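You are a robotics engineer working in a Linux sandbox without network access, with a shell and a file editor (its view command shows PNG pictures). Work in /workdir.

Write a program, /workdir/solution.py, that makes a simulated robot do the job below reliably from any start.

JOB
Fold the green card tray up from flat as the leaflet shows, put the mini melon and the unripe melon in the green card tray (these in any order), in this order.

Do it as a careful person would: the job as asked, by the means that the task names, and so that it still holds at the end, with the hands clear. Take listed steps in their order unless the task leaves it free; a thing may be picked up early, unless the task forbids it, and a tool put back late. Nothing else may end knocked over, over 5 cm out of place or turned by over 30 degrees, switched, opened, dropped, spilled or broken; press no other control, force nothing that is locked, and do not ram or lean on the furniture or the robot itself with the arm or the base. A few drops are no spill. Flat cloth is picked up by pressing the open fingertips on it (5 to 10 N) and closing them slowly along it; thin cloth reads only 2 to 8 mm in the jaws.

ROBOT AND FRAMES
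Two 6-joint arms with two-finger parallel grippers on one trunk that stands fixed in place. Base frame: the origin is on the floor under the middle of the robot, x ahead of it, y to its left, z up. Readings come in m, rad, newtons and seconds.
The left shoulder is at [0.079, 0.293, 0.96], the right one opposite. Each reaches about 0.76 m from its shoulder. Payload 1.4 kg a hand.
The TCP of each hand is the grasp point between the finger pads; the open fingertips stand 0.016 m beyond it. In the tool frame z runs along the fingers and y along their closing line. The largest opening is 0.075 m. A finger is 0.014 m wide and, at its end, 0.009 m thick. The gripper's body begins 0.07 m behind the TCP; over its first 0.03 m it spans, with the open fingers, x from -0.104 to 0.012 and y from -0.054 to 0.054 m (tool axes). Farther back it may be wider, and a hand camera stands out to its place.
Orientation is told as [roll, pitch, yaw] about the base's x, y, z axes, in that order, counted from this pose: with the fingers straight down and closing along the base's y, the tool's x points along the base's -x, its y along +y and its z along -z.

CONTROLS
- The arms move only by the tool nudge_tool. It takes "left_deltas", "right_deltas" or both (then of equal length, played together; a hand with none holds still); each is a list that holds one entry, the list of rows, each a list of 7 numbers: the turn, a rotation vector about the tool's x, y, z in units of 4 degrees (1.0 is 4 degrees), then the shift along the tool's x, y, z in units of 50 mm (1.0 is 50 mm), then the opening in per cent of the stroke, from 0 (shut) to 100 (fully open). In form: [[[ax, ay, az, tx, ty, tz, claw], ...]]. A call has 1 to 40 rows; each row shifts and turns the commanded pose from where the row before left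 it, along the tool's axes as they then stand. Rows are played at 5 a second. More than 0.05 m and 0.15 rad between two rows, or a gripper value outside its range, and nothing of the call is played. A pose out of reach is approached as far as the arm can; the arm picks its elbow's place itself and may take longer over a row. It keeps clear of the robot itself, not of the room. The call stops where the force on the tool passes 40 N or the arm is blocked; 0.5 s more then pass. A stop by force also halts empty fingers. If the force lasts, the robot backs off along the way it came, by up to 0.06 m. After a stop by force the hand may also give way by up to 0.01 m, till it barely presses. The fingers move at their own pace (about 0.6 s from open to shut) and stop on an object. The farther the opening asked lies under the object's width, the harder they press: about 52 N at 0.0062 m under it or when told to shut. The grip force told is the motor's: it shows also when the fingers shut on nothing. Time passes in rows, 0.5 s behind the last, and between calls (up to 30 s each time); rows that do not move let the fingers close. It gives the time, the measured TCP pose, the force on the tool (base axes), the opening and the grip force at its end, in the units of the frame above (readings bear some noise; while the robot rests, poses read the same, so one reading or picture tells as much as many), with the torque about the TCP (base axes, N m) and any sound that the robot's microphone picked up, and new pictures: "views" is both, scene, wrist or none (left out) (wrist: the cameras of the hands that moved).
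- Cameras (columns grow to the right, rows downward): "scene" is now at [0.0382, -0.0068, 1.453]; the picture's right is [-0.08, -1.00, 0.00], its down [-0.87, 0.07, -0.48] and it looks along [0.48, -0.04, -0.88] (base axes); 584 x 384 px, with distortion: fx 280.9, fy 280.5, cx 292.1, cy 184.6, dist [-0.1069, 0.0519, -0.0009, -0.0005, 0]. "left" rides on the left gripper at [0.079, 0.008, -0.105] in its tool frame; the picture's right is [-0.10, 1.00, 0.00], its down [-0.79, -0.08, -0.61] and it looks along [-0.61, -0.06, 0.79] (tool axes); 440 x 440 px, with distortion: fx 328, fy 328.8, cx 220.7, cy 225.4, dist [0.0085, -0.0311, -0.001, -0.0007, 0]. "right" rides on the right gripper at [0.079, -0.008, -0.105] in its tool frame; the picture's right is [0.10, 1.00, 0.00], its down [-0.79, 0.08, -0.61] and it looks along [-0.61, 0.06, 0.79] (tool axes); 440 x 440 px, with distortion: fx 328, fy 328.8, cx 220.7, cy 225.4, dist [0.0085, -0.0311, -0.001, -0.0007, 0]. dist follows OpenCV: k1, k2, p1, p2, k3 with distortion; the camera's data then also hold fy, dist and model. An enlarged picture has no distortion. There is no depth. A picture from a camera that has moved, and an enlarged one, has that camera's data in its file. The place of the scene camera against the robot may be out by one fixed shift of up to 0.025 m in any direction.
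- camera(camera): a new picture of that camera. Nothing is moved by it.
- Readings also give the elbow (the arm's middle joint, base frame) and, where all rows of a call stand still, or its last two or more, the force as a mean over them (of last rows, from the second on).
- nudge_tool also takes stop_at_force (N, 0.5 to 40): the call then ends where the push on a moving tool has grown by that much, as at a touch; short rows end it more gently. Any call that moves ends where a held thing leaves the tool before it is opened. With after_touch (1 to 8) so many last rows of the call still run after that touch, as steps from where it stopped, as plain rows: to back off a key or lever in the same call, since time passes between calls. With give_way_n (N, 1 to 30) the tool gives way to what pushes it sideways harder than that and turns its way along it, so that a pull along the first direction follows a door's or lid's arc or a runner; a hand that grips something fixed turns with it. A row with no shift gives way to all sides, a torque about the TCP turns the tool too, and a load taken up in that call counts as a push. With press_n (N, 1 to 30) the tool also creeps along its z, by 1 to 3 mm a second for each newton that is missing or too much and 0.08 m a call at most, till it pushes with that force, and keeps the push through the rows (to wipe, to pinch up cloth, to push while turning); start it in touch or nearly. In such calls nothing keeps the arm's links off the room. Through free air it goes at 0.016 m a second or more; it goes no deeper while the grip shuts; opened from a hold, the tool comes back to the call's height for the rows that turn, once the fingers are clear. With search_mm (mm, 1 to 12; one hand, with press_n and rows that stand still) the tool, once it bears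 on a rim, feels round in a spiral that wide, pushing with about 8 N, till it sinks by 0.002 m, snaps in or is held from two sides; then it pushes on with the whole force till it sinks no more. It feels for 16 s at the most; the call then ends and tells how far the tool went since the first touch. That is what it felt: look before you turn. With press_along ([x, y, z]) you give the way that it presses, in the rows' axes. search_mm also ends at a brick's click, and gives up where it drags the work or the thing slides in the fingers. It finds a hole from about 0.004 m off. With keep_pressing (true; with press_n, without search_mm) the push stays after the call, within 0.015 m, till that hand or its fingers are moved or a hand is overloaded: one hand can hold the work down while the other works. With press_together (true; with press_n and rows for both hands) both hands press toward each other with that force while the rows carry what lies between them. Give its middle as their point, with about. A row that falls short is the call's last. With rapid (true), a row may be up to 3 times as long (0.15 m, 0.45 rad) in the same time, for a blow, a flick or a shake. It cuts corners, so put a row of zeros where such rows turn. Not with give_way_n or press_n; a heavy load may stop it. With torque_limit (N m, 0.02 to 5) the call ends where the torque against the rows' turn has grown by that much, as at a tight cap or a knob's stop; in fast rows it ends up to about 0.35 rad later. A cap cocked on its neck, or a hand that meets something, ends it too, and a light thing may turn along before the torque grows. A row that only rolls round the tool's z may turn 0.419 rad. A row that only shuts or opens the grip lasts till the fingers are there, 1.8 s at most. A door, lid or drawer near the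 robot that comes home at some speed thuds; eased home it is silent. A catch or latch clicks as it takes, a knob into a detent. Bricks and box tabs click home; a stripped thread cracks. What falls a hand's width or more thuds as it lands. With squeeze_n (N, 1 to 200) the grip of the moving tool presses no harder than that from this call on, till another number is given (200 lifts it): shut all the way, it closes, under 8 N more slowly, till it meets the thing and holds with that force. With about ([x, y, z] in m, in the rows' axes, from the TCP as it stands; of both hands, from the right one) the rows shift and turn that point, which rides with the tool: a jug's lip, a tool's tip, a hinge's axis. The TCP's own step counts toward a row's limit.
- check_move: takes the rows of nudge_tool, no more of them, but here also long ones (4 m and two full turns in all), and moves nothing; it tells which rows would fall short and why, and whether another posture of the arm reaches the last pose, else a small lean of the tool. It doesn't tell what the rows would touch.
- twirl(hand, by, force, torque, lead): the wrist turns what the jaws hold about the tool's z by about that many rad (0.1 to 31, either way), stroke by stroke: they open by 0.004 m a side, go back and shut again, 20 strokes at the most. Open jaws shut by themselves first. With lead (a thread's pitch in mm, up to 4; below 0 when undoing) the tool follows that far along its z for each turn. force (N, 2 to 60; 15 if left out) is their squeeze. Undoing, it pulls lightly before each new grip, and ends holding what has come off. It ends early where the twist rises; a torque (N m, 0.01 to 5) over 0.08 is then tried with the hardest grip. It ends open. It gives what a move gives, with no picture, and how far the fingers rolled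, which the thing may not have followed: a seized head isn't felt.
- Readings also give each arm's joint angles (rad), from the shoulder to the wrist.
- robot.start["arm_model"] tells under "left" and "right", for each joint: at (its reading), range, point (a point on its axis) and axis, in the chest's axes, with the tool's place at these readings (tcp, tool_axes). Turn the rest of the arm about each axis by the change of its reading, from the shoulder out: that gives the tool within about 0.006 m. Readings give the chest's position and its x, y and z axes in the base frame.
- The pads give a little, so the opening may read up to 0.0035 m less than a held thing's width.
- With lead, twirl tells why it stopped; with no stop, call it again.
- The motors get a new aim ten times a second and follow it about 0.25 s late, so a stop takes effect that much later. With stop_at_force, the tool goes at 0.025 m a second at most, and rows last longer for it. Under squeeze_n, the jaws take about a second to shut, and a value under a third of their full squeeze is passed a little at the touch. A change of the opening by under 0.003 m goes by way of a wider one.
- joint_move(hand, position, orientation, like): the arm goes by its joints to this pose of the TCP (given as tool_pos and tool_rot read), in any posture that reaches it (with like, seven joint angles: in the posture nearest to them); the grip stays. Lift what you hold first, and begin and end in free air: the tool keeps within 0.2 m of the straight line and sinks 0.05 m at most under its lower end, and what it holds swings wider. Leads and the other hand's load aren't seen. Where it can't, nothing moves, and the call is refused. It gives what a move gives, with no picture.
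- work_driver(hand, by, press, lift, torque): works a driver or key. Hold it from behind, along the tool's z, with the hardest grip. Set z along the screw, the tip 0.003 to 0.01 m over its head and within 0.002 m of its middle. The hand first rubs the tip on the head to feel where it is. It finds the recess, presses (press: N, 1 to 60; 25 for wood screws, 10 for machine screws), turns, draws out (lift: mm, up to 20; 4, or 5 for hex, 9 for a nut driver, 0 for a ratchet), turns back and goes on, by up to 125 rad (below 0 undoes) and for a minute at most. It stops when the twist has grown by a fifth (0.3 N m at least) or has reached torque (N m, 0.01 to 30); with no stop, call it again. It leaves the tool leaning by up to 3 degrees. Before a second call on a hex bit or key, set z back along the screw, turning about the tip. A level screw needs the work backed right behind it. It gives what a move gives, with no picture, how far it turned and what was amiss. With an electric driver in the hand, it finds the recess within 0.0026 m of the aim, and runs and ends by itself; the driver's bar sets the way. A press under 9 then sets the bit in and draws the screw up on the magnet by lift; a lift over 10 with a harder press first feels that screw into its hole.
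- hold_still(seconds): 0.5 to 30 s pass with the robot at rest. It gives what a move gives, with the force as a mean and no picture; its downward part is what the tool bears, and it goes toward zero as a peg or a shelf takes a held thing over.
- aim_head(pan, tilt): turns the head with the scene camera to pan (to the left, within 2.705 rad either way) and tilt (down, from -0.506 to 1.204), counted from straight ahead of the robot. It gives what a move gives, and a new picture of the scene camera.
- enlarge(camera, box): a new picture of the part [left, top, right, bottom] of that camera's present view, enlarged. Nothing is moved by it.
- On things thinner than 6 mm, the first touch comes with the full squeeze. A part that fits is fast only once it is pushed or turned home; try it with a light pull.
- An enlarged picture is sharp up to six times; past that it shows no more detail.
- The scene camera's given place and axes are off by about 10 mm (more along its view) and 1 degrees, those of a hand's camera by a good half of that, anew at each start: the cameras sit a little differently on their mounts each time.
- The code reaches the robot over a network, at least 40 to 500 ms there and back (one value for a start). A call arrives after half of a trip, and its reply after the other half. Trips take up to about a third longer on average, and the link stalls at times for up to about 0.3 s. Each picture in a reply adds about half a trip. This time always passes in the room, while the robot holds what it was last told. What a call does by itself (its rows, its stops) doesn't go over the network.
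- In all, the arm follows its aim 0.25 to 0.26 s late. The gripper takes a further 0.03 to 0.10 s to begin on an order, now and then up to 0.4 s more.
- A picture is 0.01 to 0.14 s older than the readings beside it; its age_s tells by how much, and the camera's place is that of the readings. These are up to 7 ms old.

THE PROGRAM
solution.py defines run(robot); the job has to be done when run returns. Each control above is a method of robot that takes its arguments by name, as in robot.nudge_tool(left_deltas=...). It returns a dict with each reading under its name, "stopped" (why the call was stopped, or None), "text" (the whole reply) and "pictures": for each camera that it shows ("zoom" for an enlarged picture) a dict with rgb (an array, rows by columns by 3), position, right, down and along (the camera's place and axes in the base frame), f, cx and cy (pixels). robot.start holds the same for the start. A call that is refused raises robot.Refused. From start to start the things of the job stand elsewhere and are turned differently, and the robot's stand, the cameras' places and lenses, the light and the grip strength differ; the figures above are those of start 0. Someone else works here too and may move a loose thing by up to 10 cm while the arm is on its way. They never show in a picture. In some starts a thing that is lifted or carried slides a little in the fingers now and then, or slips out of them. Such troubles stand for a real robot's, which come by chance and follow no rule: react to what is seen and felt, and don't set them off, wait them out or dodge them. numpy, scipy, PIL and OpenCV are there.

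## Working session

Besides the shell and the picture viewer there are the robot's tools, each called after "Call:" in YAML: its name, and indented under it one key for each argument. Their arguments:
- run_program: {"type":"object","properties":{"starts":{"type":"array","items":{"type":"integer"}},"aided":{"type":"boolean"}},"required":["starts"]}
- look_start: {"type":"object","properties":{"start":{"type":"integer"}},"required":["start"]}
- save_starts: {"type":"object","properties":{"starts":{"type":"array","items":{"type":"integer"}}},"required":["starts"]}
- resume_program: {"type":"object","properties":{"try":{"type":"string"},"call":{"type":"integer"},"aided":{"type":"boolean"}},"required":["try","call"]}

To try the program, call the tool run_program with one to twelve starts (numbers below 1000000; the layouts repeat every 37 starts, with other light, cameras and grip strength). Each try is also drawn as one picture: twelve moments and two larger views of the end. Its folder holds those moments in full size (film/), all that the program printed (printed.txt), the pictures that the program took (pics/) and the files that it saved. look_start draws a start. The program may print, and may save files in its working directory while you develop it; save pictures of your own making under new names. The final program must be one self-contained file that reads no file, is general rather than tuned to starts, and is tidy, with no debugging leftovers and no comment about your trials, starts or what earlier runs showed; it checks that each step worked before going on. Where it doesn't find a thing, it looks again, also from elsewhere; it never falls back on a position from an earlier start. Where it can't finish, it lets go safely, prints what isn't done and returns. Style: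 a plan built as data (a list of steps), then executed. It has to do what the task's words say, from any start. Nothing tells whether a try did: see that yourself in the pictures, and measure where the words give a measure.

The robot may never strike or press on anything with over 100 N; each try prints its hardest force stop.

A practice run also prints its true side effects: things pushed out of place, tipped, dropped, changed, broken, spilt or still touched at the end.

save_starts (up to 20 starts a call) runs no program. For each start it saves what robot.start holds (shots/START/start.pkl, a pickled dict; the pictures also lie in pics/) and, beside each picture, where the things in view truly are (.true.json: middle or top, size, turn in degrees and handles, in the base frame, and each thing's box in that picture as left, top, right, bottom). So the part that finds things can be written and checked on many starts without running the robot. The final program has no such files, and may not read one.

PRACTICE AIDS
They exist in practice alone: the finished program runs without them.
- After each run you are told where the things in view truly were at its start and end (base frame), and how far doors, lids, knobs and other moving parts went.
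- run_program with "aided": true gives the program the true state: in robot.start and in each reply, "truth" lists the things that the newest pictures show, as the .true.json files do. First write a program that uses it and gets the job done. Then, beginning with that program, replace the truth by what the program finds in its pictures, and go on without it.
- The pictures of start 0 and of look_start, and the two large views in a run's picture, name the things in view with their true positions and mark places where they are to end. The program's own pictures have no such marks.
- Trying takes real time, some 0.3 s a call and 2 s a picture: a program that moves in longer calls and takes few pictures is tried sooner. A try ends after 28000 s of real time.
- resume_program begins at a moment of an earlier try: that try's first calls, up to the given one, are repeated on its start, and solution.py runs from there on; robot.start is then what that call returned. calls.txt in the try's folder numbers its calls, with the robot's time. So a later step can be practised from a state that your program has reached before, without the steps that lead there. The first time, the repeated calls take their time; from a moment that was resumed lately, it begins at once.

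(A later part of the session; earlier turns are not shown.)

Call:
run_program:
  starts: [0,5,11,14,17,18,29,34,6,16]
  aided: true

```text
start 0: the program ran to its end; ended at 206 s after 95 calls; force stops 0; side effects: none; picture: runs/048_start0/film.png
truly, at the start (base frame, m): green card tray middle [0.282, 0.058, 0.741], turned -44.0 degrees; mini melon middle [0.764, -0.124, 0.772], turned 106.0 degrees; green card tray inside top [0.285, 0.061, 0.743], turned -44.0 degrees; unripe melon middle [0.668, -0.149, 0.772], turned -74.0 degrees; green card tray back wall middle [0.352, 0.131, 0.741], turned to 0.0 degrees (shut 90.0, open 0.0); green card tray right front ear middle [0.322, -0.118, 0.741], turned to 0.0 degrees (shut 90.0, open 0.0); green card tray left back ear middle [0.242, 0.235, 0.741], turned to 0.0 degrees (shut 90.0, open 0.0); green card tray right inner wall middle [0.443, -0.097, 0.741], turned to 0.0 degrees (shut 90.0, open 0.0); green card tray right wall top middle [0.419, -0.073, 0.741], turned to 0.0 degrees (shut 90.0, open 0.0); green card tray right outer wall middle [0.394, -0.049, 0.741], turned to 0.0 degrees (shut 90.0, open 0.0); green card tray right back ear middle [0.46, 0.025, 0.741], turned to 0.0 degrees (shut 90.0, open 0.0); green card tray left outer wall middle [0.171, 0.166, 0.741], turned to 0.0 degrees (shut 90.0, open 0.0); green card tray front wall middle [0.212, -0.014, 0.741], turned to 0.0 degrees (shut 90.0, open 0.0); leaflet middle [0.587, 0.349, 0.873], turned -35.0 degrees; melon rest middle [0.716, -0.137, 0.744], turned 106.0 degrees
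truly, at the end (base frame, m): green card tray middle [0.282, 0.058, 0.741], turned -44.0 degrees; mini melon middle [0.764, -0.124, 0.772], turned 106.0 degrees; green card tray inside top [0.285, 0.061, 0.743], turned -44.0 degrees; unripe melon middle [0.679, -0.003, 0.766], turned -46.0 degrees; leaflet middle [0.587, 0.349, 0.873], turned -35.0 degrees; green card tray left back ear middle [0.242, 0.235, 0.741], turned to 0.0 degrees (shut 90.0, open 0.0)
truly, parts that move: green card tray back wall turns from 90 (shut) to 0 (open) degrees: 0 at the start, 0 to 0 on the way, 0 at the end; green card tray right front ear turns from 90 (shut) to 0 (open) degrees: 0 at the start, 0 to 0 on the way, 0 at the end; green card tray left back ear turns from 90 (shut) to 0 (open) degrees: 0 at the start, 0 to 0 on the way, 0 at the end; green card tray right inner wall turns from 90 (shut) to 0 (open) degrees: 0 at the start, 0 to 0 on the way, 0 at the end; green card tray right wall top turns from 90 (shut) to 0 (open) degrees: 0 at the start, 0 to 0 on the way, 0 at the end; green card tray right outer wall turns from 90 (shut) to 0 (open) degrees: 0 at the start, 0 to 0 on the way, 0 at the end; green card tray right back ear turns from 90 (shut) to 0 (open) degrees: 0 at the start, 0 to 0 on the way, 0 at the end; green card tray left outer wall turns from 90 (shut) to 0 (open) degrees: 0 at the start, 0 to 0 on the way, 0 at the end

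start 5: the program ran to its end; ended at 163 s after 73 calls; force stops 0; side effects: none; picture: runs/048_start5/film.png
truly, at the start (base frame, m): green card tray middle [0.314, 0.112, 0.741], turned -33.0 degrees; mini melon middle [0.726, -0.048, 0.772], turned 124.0 degrees; green card tray inside top [0.316, 0.116, 0.743], turned -33.0 degrees; unripe melon middle [0.643, -0.102, 0.772], turned -56.0 degrees; green card tray back wall middle [0.369, 0.197, 0.741], turned to 0.0 degrees (shut 90.0, open 0.0); green card tray right back ear middle [0.495, 0.114, 0.741], turned to 0.0 degrees (shut 90.0, open 0.0); green card tray left back ear middle [0.241, 0.277, 0.741], turned to 0.0 degrees (shut 90.0, open 0.0); green card tray right outer wall middle [0.444, 0.028, 0.741], turned to 0.0 degrees (shut 90.0, open 0.0); green card tray front wall middle [0.26, 0.028, 0.741], turned to 0.0 degrees (shut 90.0, open 0.0); green card tray left outer wall middle [0.184, 0.196, 0.741], turned to 0.0 degrees (shut 90.0, open 0.0); green card tray right wall top middle [0.474, 0.009, 0.741], turned to 0.0 degrees (shut 90.0, open 0.0); green card tray left wall top middle [0.155, 0.215, 0.741], turned to 0.0 degrees (shut 90.0, open 0.0); leaflet middle [0.592, 0.311, 0.873], turned -25.0 degrees; green card tray right front ear middle [0.387, -0.053, 0.741], turned to 0.0 degrees (shut 90.0, open 0.0); green card tray right inner wall middle [0.503, -0.009, 0.741], turned to 0.0 degrees (shut 90.0, open 0.0); green card tray left inner wall middle [0.126, 0.234, 0.741], turned to 0.0 degrees (shut 90.0, open 0.0)
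truly, at the end (base frame, m): green card tray middle [0.314, 0.112, 0.741], turned -33.0 degrees; mini melon middle [0.28, 0.146, 0.77], turned 91.0 degrees; green card tray inside top [0.316, 0.116, 0.743], turned -33.0 degrees; unripe melon middle [0.361, 0.082, 0.77], turned 153.0 degrees; green card tray left back ear middle [0.241, 0.277, 0.742], turned to 0.0 degrees (shut 90.0, open 0.0); leaflet middle [0.592, 0.311, 0.873], turned -25.0 degrees; green card tray back wall middle [0.369, 0.197, 0.741], turned to 0.0 degrees (shut 90.0, open 0.0); green card tray left wall top middle [0.155, 0.215, 0.742], turned to -0.0 degrees (shut 90.0, open 0.0); green card tray left outer wall middle [0.184, 0.196, 0.742], turned to 0.0 degrees (shut 90.0, open 0.0); green card tray left inner wall middle [0.126, 0.234, 0.742], turned to -0.0 degrees (shut 90.0, open 0.0)
truly, parts that move: green card tray back wall turns from 90 (shut) to 0 (open) degrees: 0 at the start, 0 to 0 on the way, 0 at the end; green card tray right back ear turns from 90 (shut) to 0 (open) degrees: 0 at the start, 0 to 0 on the way, 0 at the end; green card tray left back ear turns from 90 (shut) to 0 (open) degrees: 0 at the start, 0 to 0 on the way, 0 at the end; green card tray right outer wall turns from 90 (shut) to 0 (open) degrees: 0 at the start, 0 to 0 on the way, 0 at the end; green card tray front wall turns from 90 (shut) to 0 (open) degrees: 0 at the start, 0 to 0 on the way, 0 at the end; green card tray left outer wall turns from 90 (shut) to 0 (open) degrees: 0 at the start, 0 to 0 on the way, 0 at the end; green card tray right wall top turns from 90 (shut) to 0 (open) degrees: 0 at the start, 0 to 0 on the way, -0 at the end; green card tray left wall top turns from 90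 (shut) to 0 (open) degrees: 0 at the start, 0 to 0 on the way, -0 at the end

start 11: the program ran to its end; ended at 127 s after 72 calls; force stops 0; side effects: none; picture: runs/048_start11/film.png
truly, at the start (base frame, m): green card tray middle [0.393, 0.092, 0.741], turned -30.0 degrees; mini melon middle [0.802, -0.215, 0.772], turned 111.0 degrees; green card tray inside top [0.395, 0.095, 0.743], turned -30.0 degrees; unripe melon middle [0.709, -0.25, 0.772], turned -69.0 degrees; leaflet middle [0.55, 0.432, 0.873], turned -43.0 degrees; green card tray left back ear middle [0.312, 0.253, 0.741], turned to 0.0 degrees (shut 90.0, open 0.0); green card tray left inner wall middle [0.199, 0.204, 0.741], turned to 0.0 degrees (shut 90.0, open 0.0); green card tray left wall top middle [0.228, 0.187, 0.741], turned to 0.0 degrees (shut 90.0, open 0.0); green card tray left outer wall middle [0.259, 0.169, 0.741], turned to 0.0 degrees (shut 90.0, open 0.0); green card tray back wall middle [0.443, 0.179, 0.741], turned to 0.0 degrees (shut 90.0, open 0.0)
truly, at the end (base frame, m): green card tray middle [0.393, 0.092, 0.741], turned -30.0 degrees; mini melon middle [0.453, 0.064, 0.77], turned 34.0 degrees; green card tray inside top [0.395, 0.095, 0.743], turned -30.0 degrees; unripe melon middle [0.342, 0.13, 0.77], turned 67.0 degrees; leaflet middle [0.55, 0.432, 0.873], turned -43.0 degrees; green card tray left back ear middle [0.312, 0.253, 0.742], turned to 0.0 degrees (shut 90.0, open 0.0); green card tray left inner wall middle [0.199, 0.204, 0.742], turned to -0.0 degrees (shut 90.0, open 0.0); green card tray left wall top middle [0.228, 0.187, 0.742], turned to -0.0 degrees (shut 90.0, open 0.0); green card tray left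 outer wall middle [0.259, 0.169, 0.741], turned to 0.0 degrees (shut 90.0, open 0.0)
truly, parts that move: green card tray left back ear turns from 90 (shut) to 0 (open) degrees: 0 at the start, 0 to 0 on the way, 0 at the end; green card tray left inner wall turns from 90 (shut) to 0 (open) degrees: 0 at the start, 0 to 0 on the way, -0 at the end; green card tray left wall top turns from 90 (shut) to 0 (open) degrees: 0 at the start, 0 to 0 on the way, -0 at the end; green card tray left outer wall turns from 90 (shut) to 0 (open) degrees: 0 at the start, 0 to 0 on the way, 0 at the end; green card tray back wall turns from 90 (shut) to 0 (open) degrees: 0 at the start, 0 to 0 on the way, 0 at the end; green card tray left front ear turns from 90 (shut) to 0 (open) degrees: 0 at the start, 0 to 0 on the way, 0 at the end; green card tray front wall turns from 90 (shut) to 0 (open) degrees: 0 at the start, 0 to 0 on the way, 0 at the end; green card tray right outer wall turns from 90 (shut) to 0 (open) degrees: 0 at the start, 0 to 0 on the way, 0 at the end

start 14: the program ran to its end; ended at 122 s after 65 calls; force stops 0; side effects: none; picture: runs/048_start14/film.png
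truly, at the start (base frame, m): green card tray middle [0.303, 0.242, 0.741], turned -56.0 degrees; mini melon middle [0.719, -0.007, 0.772], turned -29.0 degrees; green card tray inside top [0.306, 0.244, 0.743], turned -56.0 degrees; unripe melon middle [0.769, 0.079, 0.772], turned 151.0 degrees; green card tray back wall middle [0.386, 0.299, 0.741], turned to 0.0 degrees (shut 90.0, open 0.0); green card tray front wall middle [0.22, 0.185, 0.741], turned to 0.0 degrees (shut 90.0, open 0.0); green card tray left outer wall middle [0.216, 0.37, 0.741], turned to 0.0 degrees (shut 90.0, open 0.0); green card tray right outer wall middle [0.391, 0.114, 0.741], turned to 0.0 degrees (shut 90.0, open 0.0); green card tray left back ear middle [0.3, 0.423, 0.741], turned to 0.0 degrees (shut 90.0, open 0.0); green card tray right back ear middle [0.47, 0.173, 0.741], turned to 0.0 degrees (shut 90.0, open 0.0); green card tray left wall top middle [0.196, 0.399, 0.741], turned to 0.0 degrees (shut 90.0, open 0.0); green card tray right front ear middle [0.306, 0.061, 0.741], turned to 0.0 degrees (shut 90.0, open 0.0); leaflet middle [0.539, 0.374, 0.873], turned -47.0 degrees; green card tray right wall top middle [0.41, 0.085, 0.741], turned to 0.0 degrees (shut 90.0, open 0.0); green card tray left inner wall middle [0.177, 0.427, 0.741], turned to 0.0 degrees (shut 90.0, open 0.0); green card tray right inner wall middle [0.43, 0.057, 0.741], turned to 0.0 degrees (shut 90.0, open 0.0)
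truly, at the end (base frame, m): green card tray middle [0.303, 0.242, 0.741], turned -56.0 degrees; mini melon middle [0.342, 0.184, 0.77], turned 62.0 degrees; green card tray inside top [0.306, 0.244, 0.743], turned -56.0 degrees; unripe melon middle [0.769, 0.079, 0.772], turned 151.0 degrees; green card tray left back ear middle [0.3, 0.423, 0.741], turned to 0.0 degrees (shut 90.0, open 0.0); leaflet middle [0.539, 0.374, 0.873], turned -47.0 degrees; green card tray left outer wall middle [0.216, 0.37, 0.741], turned to 0.0 degrees (shut 90.0, open 0.0); green card tray left wall top middle [0.196, 0.399, 0.741], turned to -0.0 degrees (shut 90.0, open 0.0); green card tray left inner wall middle [0.177, 0.427, 0.741], turned to -0.0 degrees (shut 90.0, open 0.0); green card tray back wall middle [0.386, 0.299, 0.741], turned to 0.0 degrees (shut 90.0, open 0.0); green card tray front wall middle [0.22, 0.185, 0.741], turned to 0.0 degrees (shut 90.0, open 0.0)
truly, parts that move: green card tray back wall turns from 90 (shut) to 0 (open) degrees: 0 at the start, 0 to 0 on the way, 0 at the end; green card tray front wall turns from 90 (shut) to 0 (open) degrees: 0 at the start, 0 to 0 on the way, 0 at the end; green card tray left outer wall turns from 90 (shut) to 0 (open) degrees: 0 at the start, 0 to 0 on the way, 0 at the end; green card tray right outer wall turns from 90 (shut) to 0 (open) degrees: 0 at the start, 0 to 0 on the way, 0 at the end; green card tray left back ear turns from 90 (shut) to 0 (open) degrees: 0 at the start, 0 to 0 on the way, 0 at the end; green card tray right back ear turns from 90 (shut) to 0 (open) degrees: 0 at the start, 0 to 0 on the way, 0 at the end; green card tray left wall top turns from 90 (shut) to 0 (open) degrees: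 0 at the start, 0 to 0 on the way, -0 at the end; green card tray right front ear turns from 90 (shut) to 0 (open) degrees: 0 at the start, 0 to 0 on the way, 0 at the end

start 17: the program ran to its end; ended at 157 s after 75 calls; force stops 0; side effects: none; picture: runs/048_start17/film.png
truly, at the start (base frame, m): green card tray middle [0.363, 0.018, 0.741], turned -58.0 degrees; mini melon middle [0.769, -0.203, 0.772], turned 69.0 degrees; green card tray inside top [0.366, 0.02, 0.743], turned -58.0 degrees; unripe melon middle [0.677, -0.166, 0.772], turned -111.0 degrees; green card tray left inner wall middle [0.243, 0.207, 0.741], turned to 0.0 degrees (shut 90.0, open 0.0); green card tray left wall top middle [0.261, 0.178, 0.741], turned to 0.0 degrees (shut 90.0, open 0.0); green card tray left outer wall middle [0.28, 0.149, 0.741], turned to 0.0 degrees (shut 90.0, open 0.0); green card tray left back ear middle [0.366, 0.199, 0.741], turned to 0.0 degrees (shut 90.0, open 0.0); green card tray left front ear middle [0.198, 0.092, 0.741], turned to 0.0 degrees (shut 90.0, open 0.0); green card tray right front ear middle [0.36, -0.163, 0.741], turned to 0.0 degrees (shut 90.0, open 0.0); green card tray right outer wall middle [0.446, -0.113, 0.741], turned to 0.0 degrees (shut 90.0, open 0.0); green card tray right wall top middle [0.465, -0.142, 0.741], turned to 0.0 degrees (shut 90.0, open 0.0); green card tray right inner wall middle [0.483, -0.171, 0.741], turned to 0.0 degrees (shut 90.0, open 0.0); green card tray front wall middle [0.278, -0.036, 0.741], turned to 0.0 degrees (shut 90.0, open 0.0); green card tray back wall middle [0.448, 0.072, 0.741], turned to 0.0 degrees (shut 90.0, open 0.0); green card tray right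 back ear middle [0.528, -0.056, 0.741], turned to 0.0 degrees (shut 90.0, open 0.0)
truly, at the end (base frame, m): green card tray middle [0.363, 0.018, 0.741], turned -58.0 degrees; mini melon middle [0.392, -0.021, 0.77], turned 126.0 degrees; green card tray inside top [0.366, 0.02, 0.743], turned -58.0 degrees; unripe melon middle [0.324, 0.077, 0.77], turned -119.0 degrees; leaflet middle [0.591, 0.29, 0.873], turned -60.0 degrees; green card tray left inner wall middle [0.243, 0.207, 0.742], turned to -0.0 degrees (shut 90.0, open 0.0); green card tray left back ear middle [0.366, 0.199, 0.742], turned to 0.0 degrees (shut 90.0, open 0.0); green card tray right front ear middle [0.36, -0.163, 0.742], turned to 0.0 degrees (shut 90.0, open 0.0); green card tray left wall top middle [0.261, 0.178, 0.742], turned to -0.0 degrees (shut 90.0, open 0.0); green card tray left outer wall middle [0.28, 0.149, 0.742], turned to 0.0 degrees (shut 90.0, open 0.0)
truly, parts that move: green card tray left inner wall turns from 90 (shut) to 0 (open) degrees: 0 at the start, 0 to 0 on the way, -0 at the end; green card tray left wall top turns from 90 (shut) to 0 (open) degrees: 0 at the start, 0 to 0 on the way, -0 at the end; green card tray left outer wall turns from 90 (shut) to 0 (open) degrees: 0 at the start, 0 to 0 on the way, 0 at the end; green card tray left back ear turns from 90 (shut) to 0 (open) degrees: 0 at the start, 0 to 0 on the way, 0 at the end; green card tray left front ear turns from 90 (shut) to 0 (open) degrees: 0 at the start, 0 to 0 on the way, 0 at the end; green card tray right front ear turns from 90 (shut) to 0 (open) degrees: 0 at the start, 0 to 0 on the way, 0 at the end; green card tray right outer wall turns from 90 (shut) to 0 (open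) degrees: 0 at the start, 0 to 0 on the way, 0 at the end; green card tray right wall top turns from 90 (shut) to 0 (open) degrees: 0 at the start, 0 to 0 on the way, -0 at the end

start 18: the program ran to its end; ended at 282 s after 159 calls; force stops 0; side effects: none; picture: runs/048_start18/film.png
truly, at the start (base frame, m): green card tray middle [0.357, 0.153, 0.741], turned -55.0 degrees; mini melon middle [0.756, -0.081, 0.772], turned -177.0 degrees; green card tray inside top [0.36, 0.155, 0.743], turned -55.0 degrees; unripe melon middle [0.76, -0.18, 0.772], turned 3.0 degrees; green card tray back wall middle [0.439, 0.211, 0.741], turned to 0.0 degrees (shut 90.0, open 0.0); green card tray left outer wall middle [0.267, 0.279, 0.741], turned to 0.0 degrees (shut 90.0, open 0.0); green card tray front wall middle [0.275, 0.095, 0.741], turned to 0.0 degrees (shut 90.0, open 0.0); green card tray left back ear middle [0.35, 0.334, 0.741], turned to 0.0 degrees (shut 90.0, open 0.0); green card tray left wall top middle [0.247, 0.308, 0.741], turned to 0.0 degrees (shut 90.0, open 0.0); green card tray left front ear middle [0.188, 0.219, 0.741], turned to 0.0 degrees (shut 90.0, open 0.0); green card tray left inner wall middle [0.227, 0.336, 0.741], turned to 0.0 degrees (shut 90.0, open 0.0); green card tray right outer wall middle [0.446, 0.027, 0.741], turned to 0.0 degrees (shut 90.0, open 0.0); green card tray right back ear middle [0.525, 0.087, 0.741], turned to 0.0 degrees (shut 90.0, open 0.0); green card tray right front ear middle [0.363, -0.028, 0.741], turned to 0.0 degrees (shut 90.0, open 0.0); green card tray right wall top middle [0.467, -0.002, 0.741], turned to 0.0 degrees (shut 90.0, open 0.0); green card tray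 right inner wall middle [0.486, -0.03, 0.741], turned to 0.0 degrees (shut 90.0, open 0.0)
truly, at the end (base frame, m): green card tray middle [0.357, 0.153, 0.741], turned -55.0 degrees; mini melon middle [0.392, 0.108, 0.77], turned -122.0 degrees; green card tray inside top [0.36, 0.155, 0.743], turned -55.0 degrees; unripe melon middle [0.311, 0.215, 0.77], turned 57.0 degrees; green card tray left back ear middle [0.35, 0.334, 0.742], turned to 0.0 degrees (shut 90.0, open 0.0); green card tray left inner wall middle [0.227, 0.336, 0.742], turned to -0.0 degrees (shut 90.0, open 0.0); green card tray left wall top middle [0.247, 0.308, 0.742], turned to -0.0 degrees (shut 90.0, open 0.0); green card tray left outer wall middle [0.267, 0.279, 0.742], turned to 0.0 degrees (shut 90.0, open 0.0); leaflet middle [0.575, 0.472, 0.873], turned -43.0 degrees; green card tray left front ear middle [0.188, 0.219, 0.742], turned to 0.0 degrees (shut 90.0, open 0.0); green card tray back wall middle [0.439, 0.211, 0.742], turned to 0.0 degrees (shut 90.0, open 0.0)
truly, parts that move: green card tray back wall turns from 90 (shut) to 0 (open) degrees: 0 at the start, 0 to 0 on the way, 0 at the end; green card tray left outer wall turns from 90 (shut) to 0 (open) degrees: 0 at the start, 0 to 0 on the way, 0 at the end; green card tray front wall turns from 90 (shut) to 0 (open) degrees: 0 at the start, 0 to 0 on the way, 0 at the end; green card tray left back ear turns from 90 (shut) to 0 (open) degrees: 0 at the start, 0 to 0 on the way, 0 at the end; green card tray left wall top turns from 90 (shut) to 0 (open) degrees: 0 at the start, 0 to 0 on the way, -0 at the end; green card tray left front ear turns from 90 (shut) to 0 (open) degrees: 0 at the start, 0 to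 0 on the way, 0 at the end; green card tray left inner wall turns from 90 (shut) to 0 (open) degrees: 0 at the start, 0 to 0 on the way, -0 at the end; green card tray right outer wall turns from 90 (shut) to 0 (open) degrees: 0 at the start, 0 to 0 on the way, 0 at the end

start 29: the program ran to its end; ended at 205 s after 83 calls; force stops 0; side effects: none; picture: runs/048_start29/film.png
truly, at the start (base frame, m): green card tray middle [0.408, 0.117, 0.741], turned -32.0 degrees; mini melon middle [0.77, -0.179, 0.772], turned 65.0 degrees; green card tray inside top [0.41, 0.12, 0.743], turned -32.0 degrees; unripe melon middle [0.681, -0.135, 0.772], turned -115.0 degrees; green card tray left outer wall middle [0.276, 0.198, 0.741], turned to 0.0 degrees (shut 90.0, open 0.0); green card tray left wall top middle [0.246, 0.216, 0.741], turned to 0.0 degrees (shut 90.0, open 0.0); green card tray left front ear middle [0.227, 0.112, 0.741], turned to 0.0 degrees (shut 90.0, open 0.0); green card tray left inner wall middle [0.217, 0.234, 0.741], turned to 0.0 degrees (shut 90.0, open 0.0); green card tray left back ear middle [0.331, 0.281, 0.741], turned to 0.0 degrees (shut 90.0, open 0.0); green card tray right front ear middle [0.485, -0.047, 0.741], turned to 0.0 degrees (shut 90.0, open 0.0); green card tray front wall middle [0.355, 0.031, 0.741], turned to 0.0 degrees (shut 90.0, open 0.0); green card tray back wall middle [0.46, 0.203, 0.741], turned to 0.0 degrees (shut 90.0, open 0.0); green card tray right outer wall middle [0.54, 0.036, 0.741], turned to 0.0 degrees (shut 90.0, open 0.0); green card tray right wall top middle [0.57, 0.018, 0.741], turned to 0.0 degrees (shut 90.0, open 0.0); green card tray right inner wall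 middle [0.599, 0.0, 0.741], turned to 0.0 degrees (shut 90.0, open 0.0); green card tray right back ear middle [0.588, 0.123, 0.741], turned to 0.0 degrees (shut 90.0, open 0.0)
truly, at the end (base frame, m): green card tray middle [0.408, 0.117, 0.741], turned -32.0 degrees; mini melon middle [0.458, 0.096, 0.77], turned 121.0 degrees; green card tray inside top [0.41, 0.121, 0.743], turned -32.0 degrees; unripe melon middle [0.346, 0.146, 0.77], turned -122.0 degrees; leaflet middle [0.545, 0.428, 0.873], turned -28.0 degrees; green card tray left back ear middle [0.331, 0.281, 0.742], turned to 0.0 degrees (shut 90.0, open 0.0); green card tray left inner wall middle [0.217, 0.234, 0.742], turned to -0.0 degrees (shut 90.0, open 0.0); green card tray left wall top middle [0.246, 0.216, 0.742], turned to -0.0 degrees (shut 90.0, open 0.0); green card tray left outer wall middle [0.276, 0.198, 0.742], turned to 0.0 degrees (shut 90.0, open 0.0); green card tray back wall middle [0.461, 0.203, 0.741], turned to 0.0 degrees (shut 90.0, open 0.0)
truly, parts that move: green card tray left outer wall turns from 90 (shut) to 0 (open) degrees: 0 at the start, 0 to 0 on the way, 0 at the end; green card tray left wall top turns from 90 (shut) to 0 (open) degrees: 0 at the start, 0 to 0 on the way, -0 at the end; green card tray left front ear turns from 90 (shut) to 0 (open) degrees: 0 at the start, 0 to 0 on the way, 0 at the end; green card tray left inner wall turns from 90 (shut) to 0 (open) degrees: 0 at the start, 0 to 0 on the way, -0 at the end; green card tray left back ear turns from 90 (shut) to 0 (open) degrees: 0 at the start, 0 to 0 on the way, 0 at the end; green card tray right front ear turns from 90 (shut) to 0 (open) degrees: 0 at the start, 0 to 0 on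 the way, 0 at the end; green card tray front wall turns from 90 (shut) to 0 (open) degrees: 0 at the start, 0 to 0 on the way, 0 at the end; green card tray back wall turns from 90 (shut) to 0 (open) degrees: 0 at the start, 0 to 0 on the way, 0 at the end

start 34: the program ran to its end; ended at 152 s after 80 calls; force stops 0; side effects: none; picture: runs/048_start34/film.png
truly, at the start (base frame, m): green card tray middle [0.355, 0.251, 0.741], turned -13.0 degrees; mini melon middle [0.666, -0.013, 0.772], turned -119.0 degrees; green card tray inside top [0.356, 0.255, 0.743], turned -13.0 degrees; unripe melon middle [0.752, -0.062, 0.772], turned 61.0 degrees; green card tray front wall middle [0.333, 0.153, 0.741], turned to 0.0 degrees (shut 90.0, open 0.0); green card tray back wall middle [0.377, 0.349, 0.741], turned to 0.0 degrees (shut 90.0, open 0.0); green card tray left outer wall middle [0.204, 0.285, 0.741], turned to 0.0 degrees (shut 90.0, open 0.0); green card tray left front ear middle [0.186, 0.188, 0.741], turned to 0.0 degrees (shut 90.0, open 0.0); green card tray left wall top middle [0.17, 0.293, 0.741], turned to 0.0 degrees (shut 90.0, open 0.0); green card tray left back ear middle [0.23, 0.381, 0.741], turned to 0.0 degrees (shut 90.0, open 0.0); green card tray right outer wall middle [0.506, 0.217, 0.741], turned to 0.0 degrees (shut 90.0, open 0.0); green card tray right front ear middle [0.48, 0.121, 0.741], turned to 0.0 degrees (shut 90.0, open 0.0); green card tray left inner wall middle [0.137, 0.301, 0.741], turned to 0.0 degrees (shut 90.0, open 0.0); green card tray right wall top middle [0.54, 0.209, 0.741], turned to 0.0 degrees (shut 90.0, open 0.0); green card tray right back ear middle [0.524,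 0.314, 0.741], turned to 0.0 degrees (shut 90.0, open 0.0); green card tray right inner wall middle [0.574, 0.201, 0.741], turned to 0.0 degrees (shut 90.0, open 0.0)
truly, at the end (base frame, m): green card tray middle [0.355, 0.251, 0.741], turned -13.0 degrees; mini melon middle [0.282, 0.236, 0.77], turned -94.0 degrees; green card tray inside top [0.356, 0.255, 0.743], turned -13.0 degrees; unripe melon middle [0.959, 0.034, 0.767], turned 106.0 degrees; green card tray left back ear middle [0.23, 0.381, 0.741], turned to 0.0 degrees (shut 90.0, open 0.0); green card tray back wall middle [0.377, 0.349, 0.741], turned to 0.0 degrees (shut 90.0, open 0.0); green card tray left outer wall middle [0.204, 0.285, 0.741], turned to 0.0 degrees (shut 90.0, open 0.0); green card tray left wall top middle [0.17, 0.293, 0.742], turned to -0.0 degrees (shut 90.0, open 0.0); leaflet middle [0.604, 0.468, 0.873], turned -44.0 degrees; green card tray left inner wall middle [0.137, 0.301, 0.742], turned to -0.0 degrees (shut 90.0, open 0.0); green card tray right back ear middle [0.524, 0.314, 0.741], turned to -0.0 degrees (shut 90.0, open 0.0); green card tray left front ear middle [0.186, 0.188, 0.742], turned to 0.0 degrees (shut 90.0, open 0.0); green card tray front wall middle [0.333, 0.153, 0.741], turned to 0.0 degrees (shut 90.0, open 0.0); green card tray right outer wall middle [0.506, 0.217, 0.741], turned to 0.0 degrees (shut 90.0, open 0.0)
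truly, parts that move: green card tray front wall turns from 90 (shut) to 0 (open) degrees: 0 at the start, 0 to 0 on the way, 0 at the end; green card tray back wall turns from 90 (shut) to 0 (open) degrees: 0 at the start, 0 to 0 on the way, 0 at the end; green card tray left outer wall turns from 90 (shut) to 0 (open) degrees: 0 at the start, 0 to 0 on the way, 0 at the end; green card tray left front ear turns from 90 (shut) to 0 (open) degrees: 0 at the start, 0 to 0 on the way, 0 at the end; green card tray left wall top turns from 90 (shut) to 0 (open) degrees: 0 at the start, 0 to 0 on the way, -0 at the end; green card tray left back ear turns from 90 (shut) to 0 (open) degrees: 0 at the start, 0 to 0 on the way, 0 at the end; green card tray right outer wall turns from 90 (shut) to 0 (open) degrees: 0 at the start, 0 to 0 on the way, 0 at the end; green card tray right front ear turns from 90 (shut) to 0 (open) degrees: 0 at the start, 0 to 0 on the way, 0 at the end

start 6: the program crashed; ended at 14 s after 6 calls; force stops 1, the hardest at 49 N; side effects: none; picture: runs/048_start6/film.png
truly, at the start (base frame, m): green card tray middle [0.481, 0.207, 0.741], turned -82.0 degrees; mini melon middle [0.519, -0.167, 0.772], turned -165.0 degrees; green card tray inside top [0.485, 0.208, 0.743], turned -82.0 degrees; unripe melon middle [0.544, -0.263, 0.772], turned 15.0 degrees; green card tray front wall middle [0.382, 0.194, 0.741], turned to 0.0 degrees (shut 90.0, open 0.0); green card tray right front ear middle [0.403, 0.044, 0.741], turned to 0.0 degrees (shut 90.0, open 0.0); green card tray right outer wall middle [0.502, 0.054, 0.741], turned to 0.0 degrees (shut 90.0, open 0.0); green card tray left front ear middle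 [0.363, 0.343, 0.741], turned to 0.0 degrees (shut 90.0, open 0.0); green card tray right wall top middle [0.507, 0.019, 0.741], turned to 0.0 degrees (shut 90.0, open 0.0); green card tray left outer wall middle [0.46, 0.361, 0.741], turned to 0.0 degrees (shut 90.0, open 0.0); green card tray back wall middle [0.581, 0.221, 0.741], turned to 0.0 degrees (shut 90.0, open 0.0); green card tray right inner wall middle [0.511, -0.015, 0.741], turned to 0.0 degrees (shut 90.0, open 0.0); green card tray left wall top middle [0.456, 0.395, 0.741], turned to 0.0 degrees (shut 90.0, open 0.0); green card tray right back ear middle [0.6, 0.071, 0.741], turned to 0.0 degrees (shut 90.0, open 0.0); green card tray left inner wall middle [0.451, 0.429, 0.741], turned to 0.0 degrees (shut 90.0, open 0.0); green card tray left back ear middle [0.559, 0.37, 0.741], turned to 0.0 degrees (shut 90.0, open 0.0)
truly, at the end (base frame, m): green card tray middle [0.481, 0.207, 0.741], turned -82.0 degrees; mini melon middle [0.519, -0.167, 0.772], turned -165.0 degrees; green card tray inside top [0.485, 0.208, 0.743], turned -82.0 degrees; unripe melon middle [0.544, -0.263, 0.772], turned 15.0 degrees; green card tray left front ear middle [0.363, 0.343, 0.741], turned to 0.0 degrees (shut 90.0, open 0.0); green card tray left inner wall middle [0.451, 0.429, 0.741], turned to 0.0 degrees (shut 90.0, open 0.0); green card tray left wall top middle [0.456, 0.395, 0.741], turned to 0.0 degrees (shut 90.0, open 0.0); green card tray left outer wall middle [0.46, 0.361, 0.741], turned to 0.0 degrees (shut 90.0, open 0.0); green card tray front wall middle [0.382, 0.194, 0.741], turned to 0.0 degrees (shut 90.0, open 0.0); green card tray left back ear middle [0.559, 0.37, 0.741], turned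 to 0.0 degrees (shut 90.0, open 0.0); melon rest middle [0.532, -0.215, 0.744], turned -165.0 degrees
truly, parts that move: green card tray front wall turns from 90 (shut) to 0 (open) degrees: 0 at the start, 0 to 0 on the way, 0 at the end; green card tray right front ear turns from 90 (shut) to 0 (open) degrees: 0 at the start, 0 to 0 on the way, 0 at the end; green card tray right outer wall turns from 90 (shut) to 0 (open) degrees: 0 at the start, 0 to 0 on the way, 0 at the end; green card tray left front ear turns from 90 (shut) to 0 (open) degrees: 0 at the start, 0 to 0 on the way, 0 at the end; green card tray right wall top turns from 90 (shut) to 0 (open) degrees: 0 at the start, 0 to 0 on the way, 0 at the end; green card tray left outer wall turns from 90 (shut) to 0 (open) degrees: 0 at the start, 0 to 0 on the way, 0 at the end; green card tray back wall turns from 90 (shut) to 0 (open) degrees: 0 at the start, 0 to 0 on the way, 0 at the end; green card tray right inner wall turns from 90 (shut) to 0 (open) degrees: 0 at the start, 0 to 0 on the way, 0 at the end
Traceback (most recent call last):
  File "solution.py", line 1772, in run
    job.survey()
    ~~~~~~~~~~^^
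  File "solution.py", line 1873, in survey
    Job.survey(self); T = TRUE['things']
    ~~~~~~~~~~^^^^^^
  File "solution.py", line 1243, in survey
    hands = self.look_round()
  File "solution.py", line 1231, in look_round
    self.travel(arm, parked(arm))
    ~~~~~~~~~~~^^^^^^^^^^^^^^^^^^
  File "solution.py", line 1332, in travel
    rig.move(arm, [chain(arm, q, opening)[0] for q, opening in zip(best[1:-1], openings[1:])] + [goal])
    ~~~~~~~~^^^^^^^^^^^^^^^^^^^^^^^^^^^^^^^^^^^^^^^^^^^^^^^^^^^^^^^^^^^^^^^^^^^^^^^^^^^^^^^^^^^^^^^^^^^
  File "solution.py", line 364, in move
    raise StepFailed(f"the {arm} hand was stopped: {self.reply['stopped']}")
<run_path>.StepFailed: the right hand was stopped: stopped in row 15 (right hand): the force on the tool passed its limit at 49 N (the readings are from after the stop); the commanded pose is now the measured one

start 16: the program ran to its end; ended at 172 s after 80 calls; force stops 0; side effects: none; picture: runs/048_start16/film.png
truly, at the start (base frame, m): green card tray middle [0.316, 0.059, 0.742], turned -63.0 degrees; mini melon middle [0.622, -0.049, 0.773], turned 117.0 degrees; green card tray inside top [0.319, 0.061, 0.743], turned -63.0 degrees; unripe melon middle [0.533, -0.093, 0.773], turned -63.0 degrees; green card tray front wall middle [0.225, 0.014, 0.741], turned to 0.0 degrees (shut 90.0, open 0.0); green card tray left outer wall middle [0.246, 0.198, 0.742], turned to -0.0 degrees (shut 90.0, open 0.0); green card tray left front ear middle [0.159, 0.15, 0.741], turned to 0.0 degrees (shut 90.0, open 0.0); green card tray left wall top middle [0.231, 0.229, 0.742], turned to -0.0 degrees (shut 90.0, open 0.0); green card tray back wall middle [0.406, 0.104, 0.742], turned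 to -0.0 degrees (shut 90.0, open 0.0); green card tray left back ear middle [0.337, 0.239, 0.742], turned to 0.0 degrees (shut 90.0, open 0.0); green card tray left inner wall middle [0.215, 0.26, 0.742], turned to -0.0 degrees (shut 90.0, open 0.0); green card tray right outer wall middle [0.385, -0.079, 0.742], turned to -0.0 degrees (shut 90.0, open 0.0); green card tray right front ear middle [0.294, -0.12, 0.741], turned to -0.0 degrees (shut 90.0, open 0.0); green card tray right wall top middle [0.4, -0.111, 0.742], turned to -0.0 degrees (shut 90.0, open 0.0); green card tray right back ear middle [0.472, -0.031, 0.741], turned to -0.0 degrees (shut 90.0, open 0.0); green card tray right inner wall middle [0.416, -0.141, 0.742], turned to -0.0 degrees (shut 90.0, open 0.0)
truly, at the end (base frame, m): green card tray middle [0.316, 0.059, 0.741], turned -63.0 degrees; mini melon middle [0.283, 0.136, 0.77], turned 82.0 degrees; green card tray inside top [0.319, 0.061, 0.743], turned -63.0 degrees; unripe melon middle [0.338, 0.008, 0.77], turned -62.0 degrees; leaflet middle [0.486, 0.476, 0.873], turned -41.0 degrees; green card tray left back ear middle [0.337, 0.239, 0.742], turned to 0.0 degrees (shut 90.0, open 0.0); green card tray left inner wall middle [0.215, 0.26, 0.742], turned to -0.0 degrees (shut 90.0, open 0.0); green card tray left wall top middle [0.231, 0.229, 0.742], turned to -0.0 degrees (shut 90.0, open 0.0); green card tray left outer wall middle [0.246, 0.198, 0.742], turned to 0.0 degrees (shut 90.0, open 0.0)
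truly, parts that move: green card tray front wall turns from 90 (shut) to 0 (open) degrees: 0 at the start, 0 to 0 on the way, 0 at the end; green card tray left outer wall turns from 90 (shut) to 0 (open) degrees: -0 at the start, -0 to -0 on the way, 0 at the end; green card tray left front ear turns from 90 (shut) to 0 (open) degrees: 0 at the start, 0 to 0 on the way, 0 at the end; green card tray left wall top turns from 90 (shut) to 0 (open) degrees: -0 at the start, -0 to -0 on the way, -0 at the end; green card tray back wall turns from 90 (shut) to 0 (open) degrees: -0 at the start, -0 to -0 on the way, 0 at the end; green card tray left back ear turns from 90 (shut) to 0 (open) degrees: 0 at the start, 0 to 0 on the way, 0 at the end; green card tray left inner wall turns from 90 (shut) to 0 (open) degrees: -0 at the start, -0 to -0 on the way, -0 at the end; green card tray right outer wall turns from 90 (shut) to 0 (open) degrees: -0 at the start, -0 to -0 on the way, 0 at the end
```

```bash
cd /workdir && ls && wc -l src/*.py dev.py && cat mock.out | tail -60
```

```text
__pycache__
all.py
body.py
cmap.py
col.py
crop.py
dev.py
e1.py
e2.py
e3.py
e4.py
e5.py
e6.py
e7.py
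e8.py
e9.py
ed.py
geo.py
leaf.pkl
lib0.py
mk.sh
mock.out
mock.py
mont.py
old
p.out
pics
runs
shots
solution.py
src
start0
t.py
t1.py
t2.py
t3.py
t4.py
t5.py
tab.py
top.py
tr.sh
v
vlib.py
  212 src/a_arm.py
   94 src/b_tray.py
   96 src/c_rig.py
  406 src/d_plan.py
  388 src/e_see.py
  458 src/f_steps.py
  128 src/g_run.py
  118 dev.py
 1900 total
0 (0.282,0.058,-44)  586s cpu 28 costs 1 2 2 2 1 1 1 2 0 0 0 0 0 0 0 0 to (0.402,0.028,-94) W
1 (0.430,0.161,-91)  569s cpu 101 costs 1 2 4 2 2 1 1 2 0 0 0 0 0 0 0 0 to (0.370,0.131,-81) W
2 (0.429,0.118,-56)  568s cpu 42 costs 2 1 2 2 1 1 1 2 0 0 0 0 0 0 0 0 to (0.399,0.088,-86) W
3 (0.418,0.214,-51)  624s cpu 73 costs 2 1 2 2 1 2 2 3 0 0 0 0 0 0 0 0 to (0.358,0.184,-51) W ; to (0.358,0.184,-81) W ; to (0.388,0.154,-91) W
4 (0.295,0.093,-48)  566s cpu 32 costs 1 2 2 2 1 2 1 2 0 0 0 0 0 0 0 0 to (0.385,0.033,-88) W
5 (0.314,0.112,-33)  615s cpu 146 costs 1 1 2 2 3 2 1 2 0 0 0 0 1 0 0 0 to (0.344,0.052,-73) W ; to (0.404,0.022,-63) W
6 (0.481,0.207,-82)  570s cpu 71 costs 1 2 2 2 1 1 1 2 0 0 0 0 0 0 0 0 to (0.451,0.177,-82) W ; to (0.391,0.147,-82) W
7 (0.395,0.134,-67)  585s cpu 32 costs 2 1 2 2 1 2 1 2 0 0 0 0 0 0 0 0 to (0.395,0.074,-87) W
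8 (0.504,0.197,-97)  587s cpu 141 costs 1 1 3 3 1 1 1 2 0 0 0 0 0 0 0 0 to (0.414,0.107,-97) W ; to (0.414,0.107,-87) W
9 (0.438,0.131,-44)  569s cpu 32 costs 1 0 2 2 1 1 1 2 0 0 0 0 0 0 0 0 to (0.408,0.131,-84) W
10 (0.463,0.218,-101) 227s cpu 47 costs 3 1 1 1 1 1 1 to (0.403,0.098,-101)  ; ! lift the near long wall: the right arm has no clear way ; Stopped: could not lift the near long wall. Not done: raise the long walls; turn the ears in; close the right end; close the left end; put the melons 
11 (0.393,0.092,-30)  547s cpu 33 costs 0 0 2 2 1 2 1 2 0 0 0 0 0 0 0 0 to (0.393,0.092,-80) W
12 (0.329,0.086,-38)  584s cpu 39 costs 1 1 2 2 1 2 1 2 0 0 0 0 0 0 0 0 to (0.389,0.056,-88) W
13 (0.297,0.147,-58)  225s cpu 138 costs 1 3 3 4 2 inf inf inf inf ! lift the near long wall: the right arm has no clear way ; to (0.297,0.057,-78) W ; ! turn in the near ear of the left end: the arms cannot reach that part of the tray ; Stopped: could not turn in the near ear of the left end. Not done: turn the ears in; close the right end; close the left end; put the melons in the tr
14 (0.303,0.242,-56)  634s cpu 107 costs 2 3 3 2 2 3 2 1 2 0 0 0 0 0 0 0 0 ! lift the near long wall: the right arm has no clear way ; to (0.333,0.122,-56) W ; to (0.423,0.092,-56) W ; to (0.363,0.122,-76) W ; ! lay the unripe melon in the tray: the hand cannot get into the tray ; Stopped: could not lay the unripe melon in the tray. Not done: put the melons in the tray.
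15 (0.472,0.010,-48)  578s cpu 33 costs 1 1 2 2 1 2 1 2 0 0 0 0 0 0 0 0 to (0.412,0.010,-78) W
16 (0.316,0.059,-63)  584s cpu 63 costs 1 2 2 3 2 1 1 1 2 0 0 0 0 0 0 0 0 ! lift the near long wall: the right arm has no clear way ; to (0.376,0.059,-93) W
17 (0.363,0.018,-58)  564s cpu 39 costs 1 1 2 2 1 2 1 2 0 0 0 0 0 0 0 0 to (0.393,0.018,-88) W
18 (0.357,0.153,-55)  565s cpu 30 costs 1 1 2 2 1 1 1 2 0 0 0 0 0 0 0 0 to (0.417,0.093,-85) W
19 (0.516,0.258,-112) 222s cpu 20 costs 2 2 2 2 2 2 2 to (0.426,0.168,-112)  ; ! lift the near long wall: the right arm has no clear way ; Stopped: could not lift the near long wall. Not done: raise the long walls; turn the ears in; close the right end; close the left end; put the melons 
20 (0.383,0.185,-40)  596s cpu 94 costs 1 0 2 2 1 1 1 2 0 0 0 0 0 0 0 0 to (0.383,0.125,-80) W
21 (0.410,0.066,-60)  571s cpu 86 costs 2 1 2 2 2 2 1 2 0 0 0 0 0 0 0 0 to (0.380,0.006,-80) W
22 (0.344,0.055,-61)  600s cpu 45 costs 1 1 1 2 2 1 2 1 2 0 0 0 0 0 0 0 0 ! lift the near long wall: the right arm has no clear way ; to (0.374,-0.005,-91) 
23 (0.335,0.077,-44)  570s cpu 47 costs 1 1 2 2 1 1 1 2 0 0 0 0 0 0 0 0 to (0.395,0.107,-84) W
24 (0.369,0.105,-47)  550s cpu 208 costs 2 1 2 3 1 3 1 2 0 0 0 0 0 0 0 0 to (0.399,0.015,-77) W
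25 (0.274,0.144,-77)  197s cpu 66 costs 1 1 1 1 1 1 1 to (0.394,-0.006,-77)  ; ! lift the near long wall: the left arm has no clear way ; Stopped: could not lift the near long wall. Not done: raise the long walls; turn the ears in; close the right end; close the left end; put the melons 
26 (0.473,0.189,-79)  583s cpu 48 costs 2 2 2 2 1 1 1 2 0 0 0 0 0 0 0 0 to (0.383,0.129,-79) W
27 (0.359,0.165,-20)  592s cpu 37 costs 0 0 3 2 1 1 1 3 0 0 0 0 0 0 0 0 to (0.389,0.135,-80) W
28 (0.430,0.000,-40)  557s cpu 37 costs 1 1 2 2 1 2 1 2 0 0 0 0 0 0 0 0 to (0.430,0.000,-90) W
29 (0.408,0.117,-32)  574s cpu 32 costs 1 0 2 2 1 2 1 2 0 0 0 0 0 0 0 0 to (0.408,0.087,-82) W
30 (0.322,0.105,-34)  570s cpu 42 costs 1 1 2 2 1 2 1 2 0 0 0 0 0 0 0 0 to (0.382,0.075,-84) W
```

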